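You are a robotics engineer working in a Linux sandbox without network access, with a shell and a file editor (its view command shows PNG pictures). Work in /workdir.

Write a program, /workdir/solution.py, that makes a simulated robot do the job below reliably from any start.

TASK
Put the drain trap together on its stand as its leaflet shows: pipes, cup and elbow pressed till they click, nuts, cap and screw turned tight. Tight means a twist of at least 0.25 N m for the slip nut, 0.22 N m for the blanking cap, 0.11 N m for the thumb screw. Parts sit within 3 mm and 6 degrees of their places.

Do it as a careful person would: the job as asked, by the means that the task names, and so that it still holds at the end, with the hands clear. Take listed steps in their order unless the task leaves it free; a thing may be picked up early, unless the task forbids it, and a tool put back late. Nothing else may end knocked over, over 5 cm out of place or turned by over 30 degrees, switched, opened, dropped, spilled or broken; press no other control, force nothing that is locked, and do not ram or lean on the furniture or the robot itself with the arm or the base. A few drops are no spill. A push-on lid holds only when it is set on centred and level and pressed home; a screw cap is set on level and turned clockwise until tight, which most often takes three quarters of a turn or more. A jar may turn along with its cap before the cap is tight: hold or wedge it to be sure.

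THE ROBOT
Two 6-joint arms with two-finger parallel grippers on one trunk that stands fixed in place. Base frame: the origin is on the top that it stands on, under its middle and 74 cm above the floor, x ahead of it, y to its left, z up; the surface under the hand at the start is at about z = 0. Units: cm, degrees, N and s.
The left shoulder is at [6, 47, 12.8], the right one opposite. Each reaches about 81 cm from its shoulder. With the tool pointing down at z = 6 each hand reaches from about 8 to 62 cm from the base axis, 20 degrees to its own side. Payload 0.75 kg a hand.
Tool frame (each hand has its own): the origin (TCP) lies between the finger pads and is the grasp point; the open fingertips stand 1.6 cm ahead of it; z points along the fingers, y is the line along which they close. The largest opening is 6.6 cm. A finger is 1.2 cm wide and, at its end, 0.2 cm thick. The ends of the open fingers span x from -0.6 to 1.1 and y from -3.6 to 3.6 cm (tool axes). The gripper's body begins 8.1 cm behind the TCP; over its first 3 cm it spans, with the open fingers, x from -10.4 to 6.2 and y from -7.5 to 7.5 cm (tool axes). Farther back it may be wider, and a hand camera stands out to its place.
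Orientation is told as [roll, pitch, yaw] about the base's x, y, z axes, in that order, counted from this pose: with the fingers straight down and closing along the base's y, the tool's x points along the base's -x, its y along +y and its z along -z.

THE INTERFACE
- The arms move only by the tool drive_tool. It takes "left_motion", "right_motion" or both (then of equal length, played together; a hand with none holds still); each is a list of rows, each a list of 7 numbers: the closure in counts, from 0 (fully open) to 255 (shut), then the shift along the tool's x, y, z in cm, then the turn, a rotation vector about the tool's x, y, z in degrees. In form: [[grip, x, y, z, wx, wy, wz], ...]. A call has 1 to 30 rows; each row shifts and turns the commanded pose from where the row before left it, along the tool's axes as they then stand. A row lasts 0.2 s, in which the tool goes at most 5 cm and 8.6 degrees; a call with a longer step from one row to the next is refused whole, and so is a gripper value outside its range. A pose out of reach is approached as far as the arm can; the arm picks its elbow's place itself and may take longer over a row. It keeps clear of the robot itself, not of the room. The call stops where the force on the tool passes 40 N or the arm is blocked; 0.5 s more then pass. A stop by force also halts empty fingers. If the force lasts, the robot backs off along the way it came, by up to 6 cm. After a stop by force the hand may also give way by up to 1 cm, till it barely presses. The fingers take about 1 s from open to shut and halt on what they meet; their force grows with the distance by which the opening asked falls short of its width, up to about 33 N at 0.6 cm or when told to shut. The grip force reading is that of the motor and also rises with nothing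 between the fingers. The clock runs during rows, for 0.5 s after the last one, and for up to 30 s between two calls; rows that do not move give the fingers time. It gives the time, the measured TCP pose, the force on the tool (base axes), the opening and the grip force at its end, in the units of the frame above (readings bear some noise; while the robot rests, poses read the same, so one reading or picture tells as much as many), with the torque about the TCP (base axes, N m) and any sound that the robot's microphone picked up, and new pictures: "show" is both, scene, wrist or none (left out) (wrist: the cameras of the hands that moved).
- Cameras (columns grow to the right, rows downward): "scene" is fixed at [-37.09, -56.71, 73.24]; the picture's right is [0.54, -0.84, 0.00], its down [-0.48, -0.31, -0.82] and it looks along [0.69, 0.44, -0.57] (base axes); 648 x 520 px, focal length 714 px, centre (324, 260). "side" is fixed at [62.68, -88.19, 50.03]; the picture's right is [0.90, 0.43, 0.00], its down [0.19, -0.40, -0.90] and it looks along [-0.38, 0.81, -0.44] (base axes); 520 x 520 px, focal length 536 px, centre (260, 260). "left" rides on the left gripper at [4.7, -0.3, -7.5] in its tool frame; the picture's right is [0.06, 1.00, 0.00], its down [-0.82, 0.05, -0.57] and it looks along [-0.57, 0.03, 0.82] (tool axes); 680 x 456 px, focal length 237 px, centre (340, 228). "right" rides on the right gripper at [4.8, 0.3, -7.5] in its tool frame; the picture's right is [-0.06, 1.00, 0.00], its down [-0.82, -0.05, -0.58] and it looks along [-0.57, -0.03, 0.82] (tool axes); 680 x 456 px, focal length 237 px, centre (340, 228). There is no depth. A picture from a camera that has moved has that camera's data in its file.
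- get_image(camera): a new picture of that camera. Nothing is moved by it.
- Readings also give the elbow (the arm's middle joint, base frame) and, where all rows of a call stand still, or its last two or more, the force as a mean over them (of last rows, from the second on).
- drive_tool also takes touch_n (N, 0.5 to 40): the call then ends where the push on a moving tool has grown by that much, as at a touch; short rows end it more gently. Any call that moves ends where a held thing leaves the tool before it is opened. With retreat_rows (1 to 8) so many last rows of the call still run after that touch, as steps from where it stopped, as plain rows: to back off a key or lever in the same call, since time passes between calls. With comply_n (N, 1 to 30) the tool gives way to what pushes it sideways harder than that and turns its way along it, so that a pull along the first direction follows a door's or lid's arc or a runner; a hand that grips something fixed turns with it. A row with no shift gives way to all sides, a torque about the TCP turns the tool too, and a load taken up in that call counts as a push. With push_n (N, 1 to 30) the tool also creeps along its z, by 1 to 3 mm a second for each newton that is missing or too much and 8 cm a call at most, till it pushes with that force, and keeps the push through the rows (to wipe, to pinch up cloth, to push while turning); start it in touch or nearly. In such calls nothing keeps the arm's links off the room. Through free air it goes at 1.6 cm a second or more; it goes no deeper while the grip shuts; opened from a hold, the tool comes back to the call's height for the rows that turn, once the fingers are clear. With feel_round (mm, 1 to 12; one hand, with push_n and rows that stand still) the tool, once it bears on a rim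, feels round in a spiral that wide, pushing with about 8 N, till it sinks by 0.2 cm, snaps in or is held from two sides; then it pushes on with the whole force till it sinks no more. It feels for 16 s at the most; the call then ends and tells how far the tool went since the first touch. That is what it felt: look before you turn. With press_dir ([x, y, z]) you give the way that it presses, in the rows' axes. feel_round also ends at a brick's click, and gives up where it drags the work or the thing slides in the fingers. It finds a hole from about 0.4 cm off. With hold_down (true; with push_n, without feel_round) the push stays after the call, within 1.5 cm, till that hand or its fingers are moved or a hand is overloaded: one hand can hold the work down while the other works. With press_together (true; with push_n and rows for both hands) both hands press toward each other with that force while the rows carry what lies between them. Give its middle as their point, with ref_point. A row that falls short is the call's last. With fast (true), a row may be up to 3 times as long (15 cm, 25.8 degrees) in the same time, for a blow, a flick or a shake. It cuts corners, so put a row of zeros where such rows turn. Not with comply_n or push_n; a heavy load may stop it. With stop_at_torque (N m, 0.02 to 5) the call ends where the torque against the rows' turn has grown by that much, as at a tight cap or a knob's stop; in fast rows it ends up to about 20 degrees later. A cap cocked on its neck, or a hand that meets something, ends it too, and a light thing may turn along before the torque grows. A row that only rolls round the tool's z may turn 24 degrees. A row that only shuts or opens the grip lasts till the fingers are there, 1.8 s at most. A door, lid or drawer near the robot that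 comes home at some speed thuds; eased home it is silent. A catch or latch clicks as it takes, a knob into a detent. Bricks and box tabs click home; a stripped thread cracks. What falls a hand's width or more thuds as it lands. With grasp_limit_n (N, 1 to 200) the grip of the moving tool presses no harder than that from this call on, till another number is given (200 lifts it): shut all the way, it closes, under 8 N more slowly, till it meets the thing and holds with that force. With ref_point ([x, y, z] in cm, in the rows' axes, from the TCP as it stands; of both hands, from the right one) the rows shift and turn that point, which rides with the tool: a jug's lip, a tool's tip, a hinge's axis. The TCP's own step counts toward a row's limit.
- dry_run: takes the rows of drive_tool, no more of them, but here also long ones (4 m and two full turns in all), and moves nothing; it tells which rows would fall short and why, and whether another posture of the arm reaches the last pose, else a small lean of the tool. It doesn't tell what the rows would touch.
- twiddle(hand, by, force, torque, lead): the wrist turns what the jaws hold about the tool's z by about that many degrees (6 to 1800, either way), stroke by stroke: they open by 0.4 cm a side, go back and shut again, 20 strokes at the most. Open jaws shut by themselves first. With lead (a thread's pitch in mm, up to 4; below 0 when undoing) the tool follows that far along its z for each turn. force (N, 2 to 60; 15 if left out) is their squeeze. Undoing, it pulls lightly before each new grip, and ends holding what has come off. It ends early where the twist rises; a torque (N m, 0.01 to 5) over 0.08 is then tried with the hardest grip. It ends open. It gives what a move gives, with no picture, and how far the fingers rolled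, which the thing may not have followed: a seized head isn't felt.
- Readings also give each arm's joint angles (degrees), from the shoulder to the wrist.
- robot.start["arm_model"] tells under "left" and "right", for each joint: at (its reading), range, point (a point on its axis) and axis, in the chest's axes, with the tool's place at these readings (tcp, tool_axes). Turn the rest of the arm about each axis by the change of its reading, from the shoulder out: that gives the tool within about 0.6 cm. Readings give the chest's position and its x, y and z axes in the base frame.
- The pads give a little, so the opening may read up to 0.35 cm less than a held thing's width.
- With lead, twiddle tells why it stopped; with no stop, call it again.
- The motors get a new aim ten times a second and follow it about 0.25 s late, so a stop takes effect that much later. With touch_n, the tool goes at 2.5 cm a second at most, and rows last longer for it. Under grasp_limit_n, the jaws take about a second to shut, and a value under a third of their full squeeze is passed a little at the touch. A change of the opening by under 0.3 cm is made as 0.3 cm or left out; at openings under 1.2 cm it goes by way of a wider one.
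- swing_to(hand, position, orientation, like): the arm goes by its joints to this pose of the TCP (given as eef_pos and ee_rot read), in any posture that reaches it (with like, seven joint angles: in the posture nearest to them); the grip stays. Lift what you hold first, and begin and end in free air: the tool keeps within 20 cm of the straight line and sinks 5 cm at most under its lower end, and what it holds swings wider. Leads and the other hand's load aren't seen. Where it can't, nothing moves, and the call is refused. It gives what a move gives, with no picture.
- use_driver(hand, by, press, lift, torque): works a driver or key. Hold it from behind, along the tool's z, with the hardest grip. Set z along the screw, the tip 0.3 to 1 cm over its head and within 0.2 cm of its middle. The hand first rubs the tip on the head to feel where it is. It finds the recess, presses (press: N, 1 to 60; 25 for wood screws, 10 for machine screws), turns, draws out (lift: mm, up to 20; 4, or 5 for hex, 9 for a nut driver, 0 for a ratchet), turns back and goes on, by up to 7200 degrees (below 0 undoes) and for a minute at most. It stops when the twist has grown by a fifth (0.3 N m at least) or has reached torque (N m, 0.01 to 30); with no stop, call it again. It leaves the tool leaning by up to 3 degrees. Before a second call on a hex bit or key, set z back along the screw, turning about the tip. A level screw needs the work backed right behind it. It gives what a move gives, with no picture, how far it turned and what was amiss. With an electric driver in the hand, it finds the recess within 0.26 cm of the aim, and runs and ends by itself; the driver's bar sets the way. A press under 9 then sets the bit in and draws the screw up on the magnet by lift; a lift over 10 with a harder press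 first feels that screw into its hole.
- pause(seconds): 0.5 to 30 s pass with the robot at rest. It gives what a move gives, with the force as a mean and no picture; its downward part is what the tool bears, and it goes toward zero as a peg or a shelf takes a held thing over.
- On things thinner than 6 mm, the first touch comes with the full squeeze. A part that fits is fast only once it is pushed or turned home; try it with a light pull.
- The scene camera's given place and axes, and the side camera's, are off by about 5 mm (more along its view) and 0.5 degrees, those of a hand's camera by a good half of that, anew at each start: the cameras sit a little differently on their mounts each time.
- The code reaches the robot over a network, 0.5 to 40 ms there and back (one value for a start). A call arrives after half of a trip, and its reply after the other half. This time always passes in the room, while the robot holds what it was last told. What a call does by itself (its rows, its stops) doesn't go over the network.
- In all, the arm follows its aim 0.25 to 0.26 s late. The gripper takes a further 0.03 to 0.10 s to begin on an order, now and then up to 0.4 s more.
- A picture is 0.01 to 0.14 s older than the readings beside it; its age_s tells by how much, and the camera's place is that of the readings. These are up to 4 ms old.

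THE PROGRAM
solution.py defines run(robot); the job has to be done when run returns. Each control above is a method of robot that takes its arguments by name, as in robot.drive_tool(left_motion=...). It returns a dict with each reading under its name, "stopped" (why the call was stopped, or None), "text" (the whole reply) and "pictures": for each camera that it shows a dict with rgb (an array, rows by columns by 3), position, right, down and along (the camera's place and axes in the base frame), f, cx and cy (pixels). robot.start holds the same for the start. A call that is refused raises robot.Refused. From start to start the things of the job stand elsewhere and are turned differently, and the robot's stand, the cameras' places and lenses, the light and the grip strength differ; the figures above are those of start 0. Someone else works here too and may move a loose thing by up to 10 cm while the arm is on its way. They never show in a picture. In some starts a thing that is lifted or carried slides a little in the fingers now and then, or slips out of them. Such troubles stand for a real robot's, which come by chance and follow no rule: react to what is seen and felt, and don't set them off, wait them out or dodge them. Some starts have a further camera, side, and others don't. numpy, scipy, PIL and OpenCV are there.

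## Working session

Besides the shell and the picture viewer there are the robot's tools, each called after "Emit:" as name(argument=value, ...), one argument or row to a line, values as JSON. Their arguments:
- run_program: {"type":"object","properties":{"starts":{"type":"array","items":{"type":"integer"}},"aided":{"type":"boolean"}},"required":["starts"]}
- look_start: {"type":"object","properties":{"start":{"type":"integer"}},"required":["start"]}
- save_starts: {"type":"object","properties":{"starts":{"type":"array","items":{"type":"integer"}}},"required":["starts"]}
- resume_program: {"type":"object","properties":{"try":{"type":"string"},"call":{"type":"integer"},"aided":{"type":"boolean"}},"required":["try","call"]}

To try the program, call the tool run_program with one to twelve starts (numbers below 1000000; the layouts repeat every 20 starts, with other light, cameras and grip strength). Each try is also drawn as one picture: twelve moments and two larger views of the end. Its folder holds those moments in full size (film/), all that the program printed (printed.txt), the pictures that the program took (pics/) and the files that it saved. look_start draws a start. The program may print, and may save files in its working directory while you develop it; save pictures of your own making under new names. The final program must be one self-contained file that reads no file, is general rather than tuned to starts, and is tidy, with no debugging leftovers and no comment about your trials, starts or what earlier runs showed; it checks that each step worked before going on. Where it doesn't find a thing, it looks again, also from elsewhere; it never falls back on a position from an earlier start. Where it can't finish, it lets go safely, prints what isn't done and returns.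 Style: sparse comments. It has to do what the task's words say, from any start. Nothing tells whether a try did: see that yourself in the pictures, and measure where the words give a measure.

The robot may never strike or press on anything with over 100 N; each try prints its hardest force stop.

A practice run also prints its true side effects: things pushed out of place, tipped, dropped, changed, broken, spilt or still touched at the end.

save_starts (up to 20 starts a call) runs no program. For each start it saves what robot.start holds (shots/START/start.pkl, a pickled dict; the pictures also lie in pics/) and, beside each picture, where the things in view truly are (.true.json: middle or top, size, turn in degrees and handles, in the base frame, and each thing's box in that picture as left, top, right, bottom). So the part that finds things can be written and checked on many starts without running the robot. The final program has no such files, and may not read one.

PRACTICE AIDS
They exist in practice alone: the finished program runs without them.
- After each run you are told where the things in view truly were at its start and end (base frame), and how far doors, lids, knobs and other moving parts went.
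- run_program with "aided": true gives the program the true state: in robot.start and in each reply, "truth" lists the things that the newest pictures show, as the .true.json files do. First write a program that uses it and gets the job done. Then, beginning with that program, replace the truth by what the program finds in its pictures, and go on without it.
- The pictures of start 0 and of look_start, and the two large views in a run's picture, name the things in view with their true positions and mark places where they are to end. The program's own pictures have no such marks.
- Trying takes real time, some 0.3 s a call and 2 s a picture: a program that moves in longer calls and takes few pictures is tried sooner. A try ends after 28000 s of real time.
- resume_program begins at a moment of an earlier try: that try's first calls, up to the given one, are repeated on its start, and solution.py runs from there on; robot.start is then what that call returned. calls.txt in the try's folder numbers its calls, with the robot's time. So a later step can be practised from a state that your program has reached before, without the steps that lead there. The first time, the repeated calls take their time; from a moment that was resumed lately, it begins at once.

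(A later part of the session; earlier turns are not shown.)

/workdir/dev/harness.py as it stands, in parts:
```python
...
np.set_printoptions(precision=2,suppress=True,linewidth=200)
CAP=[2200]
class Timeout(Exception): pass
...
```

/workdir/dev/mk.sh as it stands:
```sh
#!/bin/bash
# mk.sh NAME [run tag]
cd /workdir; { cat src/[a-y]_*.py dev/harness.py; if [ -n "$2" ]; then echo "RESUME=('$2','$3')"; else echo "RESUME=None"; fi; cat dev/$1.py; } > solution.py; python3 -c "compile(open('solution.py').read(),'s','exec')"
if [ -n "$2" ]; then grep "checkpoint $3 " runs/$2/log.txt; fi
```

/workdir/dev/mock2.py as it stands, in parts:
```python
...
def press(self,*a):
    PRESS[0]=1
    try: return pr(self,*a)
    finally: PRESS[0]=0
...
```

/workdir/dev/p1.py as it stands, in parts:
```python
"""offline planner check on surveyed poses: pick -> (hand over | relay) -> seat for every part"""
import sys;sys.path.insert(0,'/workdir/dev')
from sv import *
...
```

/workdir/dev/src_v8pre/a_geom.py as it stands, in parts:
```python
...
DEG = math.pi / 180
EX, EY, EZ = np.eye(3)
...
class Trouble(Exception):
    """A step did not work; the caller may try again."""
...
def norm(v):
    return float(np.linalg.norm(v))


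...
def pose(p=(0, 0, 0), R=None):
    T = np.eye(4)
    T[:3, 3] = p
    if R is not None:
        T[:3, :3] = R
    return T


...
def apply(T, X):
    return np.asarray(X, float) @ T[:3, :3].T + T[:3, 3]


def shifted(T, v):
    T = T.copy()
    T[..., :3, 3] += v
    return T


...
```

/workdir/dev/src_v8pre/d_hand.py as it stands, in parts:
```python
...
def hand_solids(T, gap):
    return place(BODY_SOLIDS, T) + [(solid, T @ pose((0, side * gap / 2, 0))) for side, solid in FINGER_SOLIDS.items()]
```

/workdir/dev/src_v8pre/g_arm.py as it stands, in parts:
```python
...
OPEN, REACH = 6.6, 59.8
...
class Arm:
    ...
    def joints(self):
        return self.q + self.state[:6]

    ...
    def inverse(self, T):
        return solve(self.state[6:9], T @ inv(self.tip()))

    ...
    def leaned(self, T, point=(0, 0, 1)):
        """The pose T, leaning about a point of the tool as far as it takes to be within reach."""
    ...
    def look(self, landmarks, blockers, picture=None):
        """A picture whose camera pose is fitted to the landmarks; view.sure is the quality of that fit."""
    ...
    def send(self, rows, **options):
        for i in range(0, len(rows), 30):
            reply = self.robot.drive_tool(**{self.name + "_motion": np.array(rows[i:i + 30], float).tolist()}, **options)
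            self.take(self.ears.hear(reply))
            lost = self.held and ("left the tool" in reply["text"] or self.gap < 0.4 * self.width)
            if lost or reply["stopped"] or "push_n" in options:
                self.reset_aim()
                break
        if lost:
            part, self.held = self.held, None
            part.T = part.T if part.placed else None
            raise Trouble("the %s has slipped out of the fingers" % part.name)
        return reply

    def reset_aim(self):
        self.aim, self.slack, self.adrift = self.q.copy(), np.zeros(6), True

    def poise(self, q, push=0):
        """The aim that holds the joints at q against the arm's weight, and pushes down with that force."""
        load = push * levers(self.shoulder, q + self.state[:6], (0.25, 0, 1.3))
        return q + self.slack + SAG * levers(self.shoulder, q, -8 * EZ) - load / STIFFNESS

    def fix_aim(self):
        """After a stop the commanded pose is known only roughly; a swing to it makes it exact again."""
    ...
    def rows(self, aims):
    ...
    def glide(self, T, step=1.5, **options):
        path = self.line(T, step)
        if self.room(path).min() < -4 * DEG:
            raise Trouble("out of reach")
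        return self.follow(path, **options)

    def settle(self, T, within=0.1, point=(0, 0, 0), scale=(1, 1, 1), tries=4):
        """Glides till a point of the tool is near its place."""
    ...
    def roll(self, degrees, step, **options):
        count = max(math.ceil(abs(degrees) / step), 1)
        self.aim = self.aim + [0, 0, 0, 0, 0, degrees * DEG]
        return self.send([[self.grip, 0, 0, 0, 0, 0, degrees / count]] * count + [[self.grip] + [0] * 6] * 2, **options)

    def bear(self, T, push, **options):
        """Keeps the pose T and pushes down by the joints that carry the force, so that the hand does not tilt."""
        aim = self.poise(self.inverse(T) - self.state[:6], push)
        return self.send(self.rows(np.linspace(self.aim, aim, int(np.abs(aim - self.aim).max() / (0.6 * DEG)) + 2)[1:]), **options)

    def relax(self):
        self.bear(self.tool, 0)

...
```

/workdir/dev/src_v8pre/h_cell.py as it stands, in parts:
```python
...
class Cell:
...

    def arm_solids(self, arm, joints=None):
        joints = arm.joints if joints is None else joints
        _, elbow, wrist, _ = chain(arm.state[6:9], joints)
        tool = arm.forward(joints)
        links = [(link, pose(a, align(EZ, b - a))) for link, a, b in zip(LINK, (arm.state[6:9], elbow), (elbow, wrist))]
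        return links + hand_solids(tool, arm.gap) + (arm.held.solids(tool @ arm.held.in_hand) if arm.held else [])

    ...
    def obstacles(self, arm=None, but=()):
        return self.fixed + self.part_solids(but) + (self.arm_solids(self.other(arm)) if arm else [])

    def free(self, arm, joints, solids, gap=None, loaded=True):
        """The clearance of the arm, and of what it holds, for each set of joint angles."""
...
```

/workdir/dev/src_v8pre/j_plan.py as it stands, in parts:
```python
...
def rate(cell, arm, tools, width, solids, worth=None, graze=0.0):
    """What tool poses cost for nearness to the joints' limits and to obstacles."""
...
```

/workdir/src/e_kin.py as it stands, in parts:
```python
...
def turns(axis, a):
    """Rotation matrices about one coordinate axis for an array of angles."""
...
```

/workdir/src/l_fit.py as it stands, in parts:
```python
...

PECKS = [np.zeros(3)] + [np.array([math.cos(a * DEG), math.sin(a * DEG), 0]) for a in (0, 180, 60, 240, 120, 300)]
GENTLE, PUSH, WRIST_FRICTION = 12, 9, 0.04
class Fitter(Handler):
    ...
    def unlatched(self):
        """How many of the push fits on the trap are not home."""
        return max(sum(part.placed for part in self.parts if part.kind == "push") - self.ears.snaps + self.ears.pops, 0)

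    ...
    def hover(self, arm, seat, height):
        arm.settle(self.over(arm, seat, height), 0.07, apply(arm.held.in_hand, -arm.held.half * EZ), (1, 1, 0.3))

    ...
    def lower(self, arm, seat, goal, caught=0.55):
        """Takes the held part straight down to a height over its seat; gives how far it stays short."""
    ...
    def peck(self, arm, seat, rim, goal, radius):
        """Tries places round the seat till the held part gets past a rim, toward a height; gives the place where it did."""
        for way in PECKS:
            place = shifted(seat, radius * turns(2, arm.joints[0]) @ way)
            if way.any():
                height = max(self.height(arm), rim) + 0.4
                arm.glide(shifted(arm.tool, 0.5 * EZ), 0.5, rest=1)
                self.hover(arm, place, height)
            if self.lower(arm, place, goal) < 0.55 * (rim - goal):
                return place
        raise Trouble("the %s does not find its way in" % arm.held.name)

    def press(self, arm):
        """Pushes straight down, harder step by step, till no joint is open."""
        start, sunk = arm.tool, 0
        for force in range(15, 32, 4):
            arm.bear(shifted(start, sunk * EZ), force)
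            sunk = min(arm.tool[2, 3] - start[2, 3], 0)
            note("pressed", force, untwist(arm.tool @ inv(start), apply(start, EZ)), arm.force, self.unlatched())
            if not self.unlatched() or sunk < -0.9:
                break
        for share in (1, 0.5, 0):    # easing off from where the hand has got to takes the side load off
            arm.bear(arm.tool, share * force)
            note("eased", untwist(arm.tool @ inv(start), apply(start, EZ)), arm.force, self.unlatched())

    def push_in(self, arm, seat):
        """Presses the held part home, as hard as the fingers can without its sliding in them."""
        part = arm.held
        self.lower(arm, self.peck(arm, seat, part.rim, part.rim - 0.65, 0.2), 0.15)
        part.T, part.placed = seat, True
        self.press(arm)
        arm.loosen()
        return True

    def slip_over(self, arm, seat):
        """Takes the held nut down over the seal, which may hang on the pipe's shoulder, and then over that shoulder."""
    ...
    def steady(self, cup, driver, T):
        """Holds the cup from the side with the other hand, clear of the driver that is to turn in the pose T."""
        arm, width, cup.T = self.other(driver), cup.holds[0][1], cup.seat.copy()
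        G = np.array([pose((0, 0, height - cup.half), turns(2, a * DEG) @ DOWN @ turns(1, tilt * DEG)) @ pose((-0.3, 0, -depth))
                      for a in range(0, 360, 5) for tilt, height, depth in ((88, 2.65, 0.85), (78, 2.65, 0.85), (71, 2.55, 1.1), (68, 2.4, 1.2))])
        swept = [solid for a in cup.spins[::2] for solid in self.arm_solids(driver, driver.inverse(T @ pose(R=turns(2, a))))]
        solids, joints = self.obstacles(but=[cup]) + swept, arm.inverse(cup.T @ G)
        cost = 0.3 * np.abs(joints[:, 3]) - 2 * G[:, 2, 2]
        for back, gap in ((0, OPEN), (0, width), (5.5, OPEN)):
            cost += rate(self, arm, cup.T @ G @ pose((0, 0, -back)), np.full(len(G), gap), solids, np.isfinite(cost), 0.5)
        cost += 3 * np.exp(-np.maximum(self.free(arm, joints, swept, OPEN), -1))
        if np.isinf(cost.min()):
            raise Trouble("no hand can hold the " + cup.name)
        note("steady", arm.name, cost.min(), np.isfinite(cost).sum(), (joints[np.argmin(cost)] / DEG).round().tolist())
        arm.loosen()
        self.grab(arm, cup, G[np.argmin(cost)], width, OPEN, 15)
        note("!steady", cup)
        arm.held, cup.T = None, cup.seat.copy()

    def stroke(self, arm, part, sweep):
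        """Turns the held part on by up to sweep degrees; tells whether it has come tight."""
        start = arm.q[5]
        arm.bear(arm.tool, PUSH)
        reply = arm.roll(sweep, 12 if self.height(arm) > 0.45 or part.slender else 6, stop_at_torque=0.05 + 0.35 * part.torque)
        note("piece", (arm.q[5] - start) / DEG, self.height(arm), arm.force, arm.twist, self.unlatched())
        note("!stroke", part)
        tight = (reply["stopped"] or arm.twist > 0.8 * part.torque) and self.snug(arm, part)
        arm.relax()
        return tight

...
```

```bash
cd /workdir; cat > /tmp/e.py <<'EOF'
import sys
sys.path.insert(0,'/workdir/dev'); from ed import *
sub('l','((88, 2.65, 0.85), (78, 2.65, 0.85), (71, 2.55, 1.1), (68, 2.4, 1.2))','((88, 2.65, 0.85), (78, 2.65, 0.85), (67, 2.45, 1.2))')
sub('l','''        """Tries places round the seat till the held part gets past a rim, toward a height; gives the place where it did."""
        for way in PECKS:
            place = shifted(seat, radius * turns(2, arm.joints[0]) @ way)
            if way.any():
                height = max(self.height(arm), rim) + 0.4
                arm.glide(shifted(arm.tool, 0.5 * EZ), 0.5, rest=1)
                self.hover(arm, place, height)
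            if self.lower(arm, place, goal) < 0.55 * (rim - goal):
                return place
''','''        """Tries places round the seat till the held part gets past a rim, toward a height; gives the place aimed at."""
        drift = np.zeros(3)
        for count, way in enumerate(PECKS):
            place = shifted(seat, radius * turns(2, arm.joints[0]) @ way)
            if count == 1 and norm(drift) < 0.07:
                continue
            if count:
                height = np.clip(self.height(arm), rim, rim + 0.4) + 0.4
                arm.glide(shifted(arm.tool, 0.5 * EZ), 0.5, rest=1)
                self.hover(arm, place, height)
            if self.lower(arm, shifted(place, -drift), goal) < 0.55 * (rim - goal):
                return shifted(place, -drift)
            foot = apply(arm.tool @ arm.held.in_hand, -arm.held.half * EZ)
            drift = np.clip(drift + 0.7 * (foot - place[:3, 3]) * [1, 1, 0], -0.3, 0.3)    # friction takes the way down off its line
''')
sub('l','PECKS = [np.zeros(3)] + [','PECKS = [np.zeros(3)] * 2 + [')
sub('l','''    def press(self, arm):
        """Pushes straight down, harder step by step, till no joint is open."""''','''    def press(self, arm, gripping=True):
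        """Pushes straight down, harder step by step, till no joint is open. A side load would spring a joint as the push ends."""''')
sub('l','''        for share in (1, 0.5, 0):    # easing off from where the hand has got to takes the side load off
            arm.bear(arm.tool, share * force)
''','''        if not gripping:
            arm.jump(shifted(arm.tool, 1.2 * EZ))
        for share in (1, 0.5, 0) if gripping else ():
            arm.bear(arm.tool, share * force)
''')
sub('l','''            self.press(arm)
            if closing or self.ears.pops == pops or not self.unlatched():
                break
            arm.glide(arm.leaned(shifted(part.T @ G, 0.3 * EZ)), 0.4, rest=1)
''','''            self.press(arm, closing)
            if closing or self.ears.pops == pops or not self.unlatched():
                break
            self.look(arm)
            arm.settle(arm.leaned(part.T @ G), 0.08, 1.5 * EZ, (1, 1, 0.3))
''')
sub('l','''        start = arm.q[5]
        arm.bear(arm.tool, PUSH)
        reply = arm.roll(sweep''','''        start = arm.q[5]  # dev
        arm.bear(arm.tool, PUSH)
        reply = arm.roll(sweep''')
sub('g','''    def relax(self):
''','''    def jump(self, T):
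        self.send(self.rows(self.poise(self.inverse(T) - self.state[:6])[None]))

    def relax(self):
''')
sub('g','''            if lost or reply["stopped"] or "push_n" in options:
''','''            short = any(float(way) > 0.7 or float(turn) > 2.5 for way, turn in re.findall(r"short by ([\\d.]+) cm and ([\\d.]+) deg", reply["text"]))
            if lost or short or reply["stopped"] or "push_n" in options:
''')
sub('g','''            raise Trouble("the %s has slipped out of the fingers" % part.name)
''','''            raise Trouble("the %s has slipped out of the fingers" % part.name)
        if short:
            self.fix_aim()
            raise Trouble("the %s arm falls short of its aim" % self.name)
''')
EOF
python3 /tmp/e.py; sed -i 's/^CAP=\[2200\]/CAP=[2900]/' dev/harness.py; dev/mk.sh x10; cd dev; python3 steady_test.py | grep -v '^!'; (python3 mock2.py 7 | tail -5) & (python3 mock2.py 2 0.1| tail -5); wait
```

```text
32.3 -5.5 right 255 lean 0.0
steady left 1.5693785579860022 35 [-42.0, 38.0, 80.0, -94.0, 78.0, -62.0]
   z [-0.5  -0.87 -0.03] elbow [-9.26 37.   32.92] wrist [10.41 19.11 19.03] free [0.2]
27.3 -5.5 right 255 lean 0.0
steady left 1.566051700496345 34 [-46.0, 41.0, 74.0, -88.0, 89.0, -65.0]
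   z [-0.71 -0.71 -0.03] elbow [-4.37 35.25 31.55] wrist [14.73 15.8  19.03] free [0.2]
32.3 -0.5 left 255 lean 5.0
steady right 5.616968339129553 3 [40.0, 57.0, 44.0, 84.0, 109.0, 78.0]
   z [-0.87  0.5  -0.03] elbow [ -4.59 -28.31  24.34] wrist [18.04 -9.34 19.03] free [0.2]
32.3 4.5 left 255 lean 0.0
no hand can hold the waste cup
33.5 -0.5 left 255 lean 6.5
steady right 5.686079304503293 5 [45.0, 13.0, 105.0, 87.0, 40.0, 73.0]
   z [-0.    0.92 -0.39] elbow [-18.54 -37.39  40.59] wrist [ -0.   -18.54  26.4 ] free [0.01]
27.3 4.5 left 255 lean 0.0
steady right 4.12649910297595 2 [47.0, 56.0, 45.0, 86.0, 102.0, 78.0]
   z [-0.87  0.5  -0.03] elbow [ -2.07 -30.89  24.66] wrist [18.04 -9.34 19.03] free [0.2]
37.3 -5.5 right 255 lean 3.5
steady left 1.5579405434317324 39 [-40.0, 38.0, 79.0, -97.0, 72.0, -62.0]
   z [-0.34 -0.94 -0.03] elbow [-13.43  37.68  32.71] wrist [ 7.12 20.64 19.03] free [0.2]
calls 431
calls 469
```

```bash
cd /workdir; cat > /tmp/e.py <<'EOF'
import sys
sys.path.insert(0,'/workdir/dev'); from ed import *
sub('h','''    def arm_solids(self, arm, joints=None):''','''    def arm_solids(self, arm, joints=None, gap=None):''')
sub('h','links + hand_solids(tool, arm.gap) +','links + hand_solids(tool, gap or arm.gap) +')
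sub('l','''driver.inverse(T @ pose(R=turns(2, a))))]
        solids, joints = self.obstacles(but=[cup]) + swept, arm.inverse(cup.T @ G)
        cost = 0.3 * np.abs(joints[:, 3]) - 2 * G[:, 2, 2]
''','''driver.inverse(T @ pose(R=turns(2, a))), 3.0)]
        solids, joints = self.obstacles(but=[cup]), arm.inverse(cup.T @ G)
        cost = 0.3 * np.abs(joints[:, 3]) - 2 * G[:, 2, 2]
''')
sub('l','''            cost += rate(self, arm, cup.T @ G @ pose((0, 0, -back)), np.full(len(G), gap), solids, np.isfinite(cost), 0.5)
        cost += 3 * np.exp(-np.maximum(self.free(arm, joints, swept, OPEN), -1))
''','''            cost += rate(self, arm, cup.T @ G @ pose((0, 0, -back)), np.full(len(G), gap), solids, np.isfinite(cost), 0.3)
        cost += rate(self, arm, cup.T @ G, np.full(len(G), OPEN), swept, np.isfinite(cost), 0.9)
''')
sub('l','''(joints[np.argmin(cost)] / DEG).round().tolist())''','''(joints[np.argmin(cost)] / DEG).round().tolist(), self.free(arm, joints[np.argmin(cost)][None], swept))''')
EOF
python3 /tmp/e.py; dev/mk.sh x10; cd dev; python3 steady_test.py | grep -v '^!'
```

```text
32.3 -5.5 right 255 lean 0.0
steady left 0.7319336719792985 50 [-42.0, 38.0, 80.0, -94.0, 78.0, -62.0] [1.91]
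   z [-0.5  -0.87 -0.03] elbow [-9.26 37.   32.92] wrist [10.41 19.11 19.03] free [0.2]
27.3 -5.5 right 255 lean 0.0
steady left 0.7249242636390276 49 [-46.0, 38.0, 80.0, -91.0, 84.0, -62.0] [1.93]
   z [-0.64 -0.77 -0.03] elbow [-5.2  36.03 32.93] wrist [13.39 17.03 19.03] free [0.2]
32.3 -0.5 left 255 lean 5.0
steady right 1.4714212243052802 8 [44.0, 16.0, 100.0, 81.0, 51.0, 73.0] [1.1]
   z [-0.16  0.91 -0.39] elbow [-16.01 -36.71  39.89] wrist [  3.41 -18.25  26.4 ] free [0.03]
32.3 4.5 left 255 lean 0.0
steady right 1.5035884316658266 7 [48.0, 23.0, 91.0, 79.0, 47.0, 79.0] [0.53]
   z [-0.16  0.91 -0.39] elbow [-14.96 -38.81  38.22] wrist [  3.41 -18.25  26.4 ] free [0.03]
33.5 -0.5 left 255 lean 6.5
steady right 1.456741496182833 7 [42.0, 18.0, 98.0, 80.0, 52.0, 74.0] [1.26]
   z [-0.16  0.91 -0.39] elbow [-16.51 -36.45  39.51] wrist [  3.41 -18.25  26.4 ] free [0.03]
27.3 4.5 left 255 lean 0.0
steady right 1.6170498924870278 8 [53.0, 17.0, 99.0, 84.0, 42.0, 76.0] [0.53]
   z [-0.16  0.91 -0.39] elbow [-12.63 -39.83  39.71] wrist [  3.41 -18.25  26.4 ] free [0.03]
37.3 -5.5 right 255 lean 3.5
steady left 0.7508496981461132 54 [-40.0, 35.0, 84.0, -101.0, 67.0, -58.0] [1.91]
   z [-0.26 -0.97 -0.03] elbow [-14.44  38.11  33.87] wrist [ 5.39 21.19 19.03] free [0.2]
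```

```bash
cd /workdir; cp -r src dev/src_v8; echo "CAP[0]=45" >> solution.py
```

```text
(no output)
```

Emit:
run_program(
  starts=[0],
  aided=true,
)

```text
start 0: the program ran to its end; ended at 46 s after 29 calls; force stops 0; side effects: none; picture: runs/040_start0/film.png
truly, at the start (base frame, cm): pipe seal middle [23.8, 22.5, 2.1], turned -90.0 degrees; pipe seal middle [23.8, -33.5, 2.1], turned -90.0 degrees; branch washer middle [23.8, -25.5, 2.0], turned -90.0 degrees; waste gasket middle [23.8, 14.5, 2.0], turned -90.0 degrees; waste flange middle [32.3, 14.5, 1.7], turned -90.0 degrees; strainer dome middle [48.9, -24.4, 1.4], turned -94.0 degrees; long pipe middle [35.7, -2.6, 2.5], turned -34.0 degrees; short pipe middle [41.0, -20.2, 2.4], turned 111.0 degrees; slip nut middle [26.9, 29.7, 1.6], turned -83.0 degrees; slip nut middle [37.6, -43.5, 1.0], turned 170.0 degrees; outlet elbow middle [36.3, -31.3, 2.6], turned 111.0 degrees; blanking cap middle [47.3, 0.3, 1.0], turned 134.0 degrees; waste cup middle [51.1, 24.2, 3.2], turned -47.0 degrees; thumb screw middle [41.5, 5.9, 1.8], turned 85.0 degrees; trap stand middle [27.3, -5.5, 5.9], turned -90.0 degrees; trap parts board middle [32.3, -5.5, 1.1], turned -90.0 degrees
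truly, at the end (base frame, cm): pipe seal middle [23.8, 22.5, 2.1], turned -90.0 degrees; pipe seal middle [23.8, -33.5, 2.1], turned -90.0 degrees; branch washer middle [23.8, -25.5, 2.0], turned -90.0 degrees; waste gasket middle [23.8, 14.5, 2.0], turned -90.0 degrees; waste flange middle [32.3, 14.5, 1.7], turned -90.0 degrees; strainer dome middle [48.9, -24.4, 1.4], turned -94.0 degrees; long pipe middle [35.7, -2.6, 2.5], turned -34.0 degrees; short pipe middle [41.0, -20.2, 2.4], turned 111.0 degrees; slip nut middle [26.9, 29.7, 1.6], turned -83.0 degrees; slip nut middle [37.6, -43.5, 1.0], turned 170.0 degrees; outlet elbow middle [36.3, -31.3, 2.6], turned 111.0 degrees; blanking cap middle [47.3, 0.3, 1.0], turned 134.0 degrees; waste cup middle [51.1, 24.2, 3.2], turned -47.0 degrees; thumb screw middle [41.5, 5.9, 1.8], turned 85.0 degrees; tap leaflet middle [61.7, -50.2, 13.3], turned -90.0 degrees; yellow t-shirt middle [31.9, -60.7, 3.7], its own corners (two of the hem, then the upper outer ends) [[32.3, -68.6, 0.6], [31.5, -61.4, 0.6], [41.7, -55.8, 0.6], [24.2, -66.2, 0.6]], the middle of its top edge [34.2, -52.3, 1.0], 21% lying open
TIMEOUT; open: ['branch washer', 'long pipe', 'short pipe', 'blanking cap', 'pipe seal', 'pipe seal', 'slip nut', 'slip nut', 'waste cup', 'outlet elbow', 'waste gasket', 'waste flange', 'thumb screw', 'strainer dome']
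```

Emit:
run_program(
  starts=[1],
  aided=true,
)

```text
start 1: the program ran to its end; ended at 45 s after 28 calls; force stops 0; side effects: none; picture: runs/041_start1/film.png
truly, at the start (base frame, cm): pipe seal middle [28.8, 22.5, 2.1], turned -90.0 degrees; pipe seal middle [28.8, -33.5, 2.1], turned -90.0 degrees; branch washer middle [28.8, -25.5, 2.0], turned -90.0 degrees; waste gasket middle [28.8, 14.5, 2.0], turned -90.0 degrees; waste flange middle [44.6, 0.2, 1.7], turned -168.0 degrees; strainer dome middle [37.2, -20.4, 2.8], turned 83.0 degrees; long pipe middle [53.8, 8.9, 1.5], turned -93.0 degrees; short pipe middle [52.5, -15.2, 1.9], turned 0.0 degrees; slip nut middle [39.5, 26.4, 1.9], turned 143.0 degrees; slip nut middle [49.0, -31.9, 1.9], turned 40.0 degrees; outlet elbow middle [44.7, -41.1, 2.1], turned -172.0 degrees; blanking cap middle [49.6, -21.6, 1.9], turned 12.0 degrees; waste cup middle [53.4, 26.9, 2.4], turned -110.0 degrees; thumb screw middle [36.2, 9.3, 1.8], turned 138.0 degrees; trap stand middle [32.3, -5.5, 5.9], turned -90.0 degrees; trap parts board middle [37.3, -5.5, 1.1], turned -90.0 degrees
truly, at the end (base frame, cm): pipe seal middle [28.8, 22.5, 2.1], turned -90.0 degrees; pipe seal middle [28.8, -33.5, 2.1], turned -90.0 degrees; branch washer middle [28.8, -25.5, 2.0], turned -90.0 degrees; waste gasket middle [28.8, 14.5, 2.0], turned -90.0 degrees; waste flange middle [44.6, 0.2, 1.7], turned -168.0 degrees; strainer dome middle [37.2, -20.4, 2.8], turned 83.0 degrees; long pipe middle [53.8, 8.9, 1.5], turned -93.0 degrees; short pipe middle [52.5, -15.2, 1.9], turned 0.0 degrees; slip nut middle [39.5, 26.4, 1.9], turned 143.0 degrees; slip nut middle [49.0, -31.9, 1.9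], turned 40.0 degrees; outlet elbow middle [44.7, -41.1, 2.1], turned -172.0 degrees; blanking cap middle [49.6, -21.6, 1.9], turned 12.0 degrees; waste cup middle [53.4, 26.9, 2.4], turned -110.0 degrees; thumb screw middle [36.2, 9.3, 1.8], turned 138.0 degrees; tap leaflet middle [66.7, -50.2, 13.3], turned -90.0 degrees; yellow t-shirt middle [36.9, -60.7, 3.7], its own corners (two of the hem, then the upper outer ends) [[37.3, -68.6, 0.6], [36.5, -61.4, 0.6], [46.7, -55.8, 0.6], [29.2, -66.2, 0.6]], the middle of its top edge [39.2, -52.3, 1.0], 21% lying open
TIMEOUT; open: ['branch washer', 'long pipe', 'short pipe', 'blanking cap', 'pipe seal', 'pipe seal', 'slip nut', 'slip nut', 'waste cup', 'outlet elbow', 'waste gasket', 'waste flange', 'thumb screw', 'strainer dome']
```

```bash
cd /workdir; for d in runs/04*; do echo $d $(tail -1 $d/calls.txt) $(ls $d/pics | grep -c png) pics birth $(stat -c %w $d/log.txt | cut -c12-19) end $(stat -c %y $d/views.pkl | cut -c12-19) $(stat -c %y $d/calls.pkl | cut -c12-19); done
```

```text
runs/040_start0 29 45.8 s drive_tool 16 pics birth 19:23:45 end 19:23:45 19:24:56
runs/041_start1 28 45.5 s drive_tool 15 pics birth 19:25:38 end 19:25:38 19:26:40
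```

```bash
cd /workdir; rm -rf runs/040_* runs/041_*; dev/mk.sh x10; tail -12 solution.py | head -3
```

```text
        except Exception: t=traceback.format_exc();LOG.write(t[-900:]);LOG.flush();print(t.strip().split('\n')[-1])
    return run
RESUME=None
```

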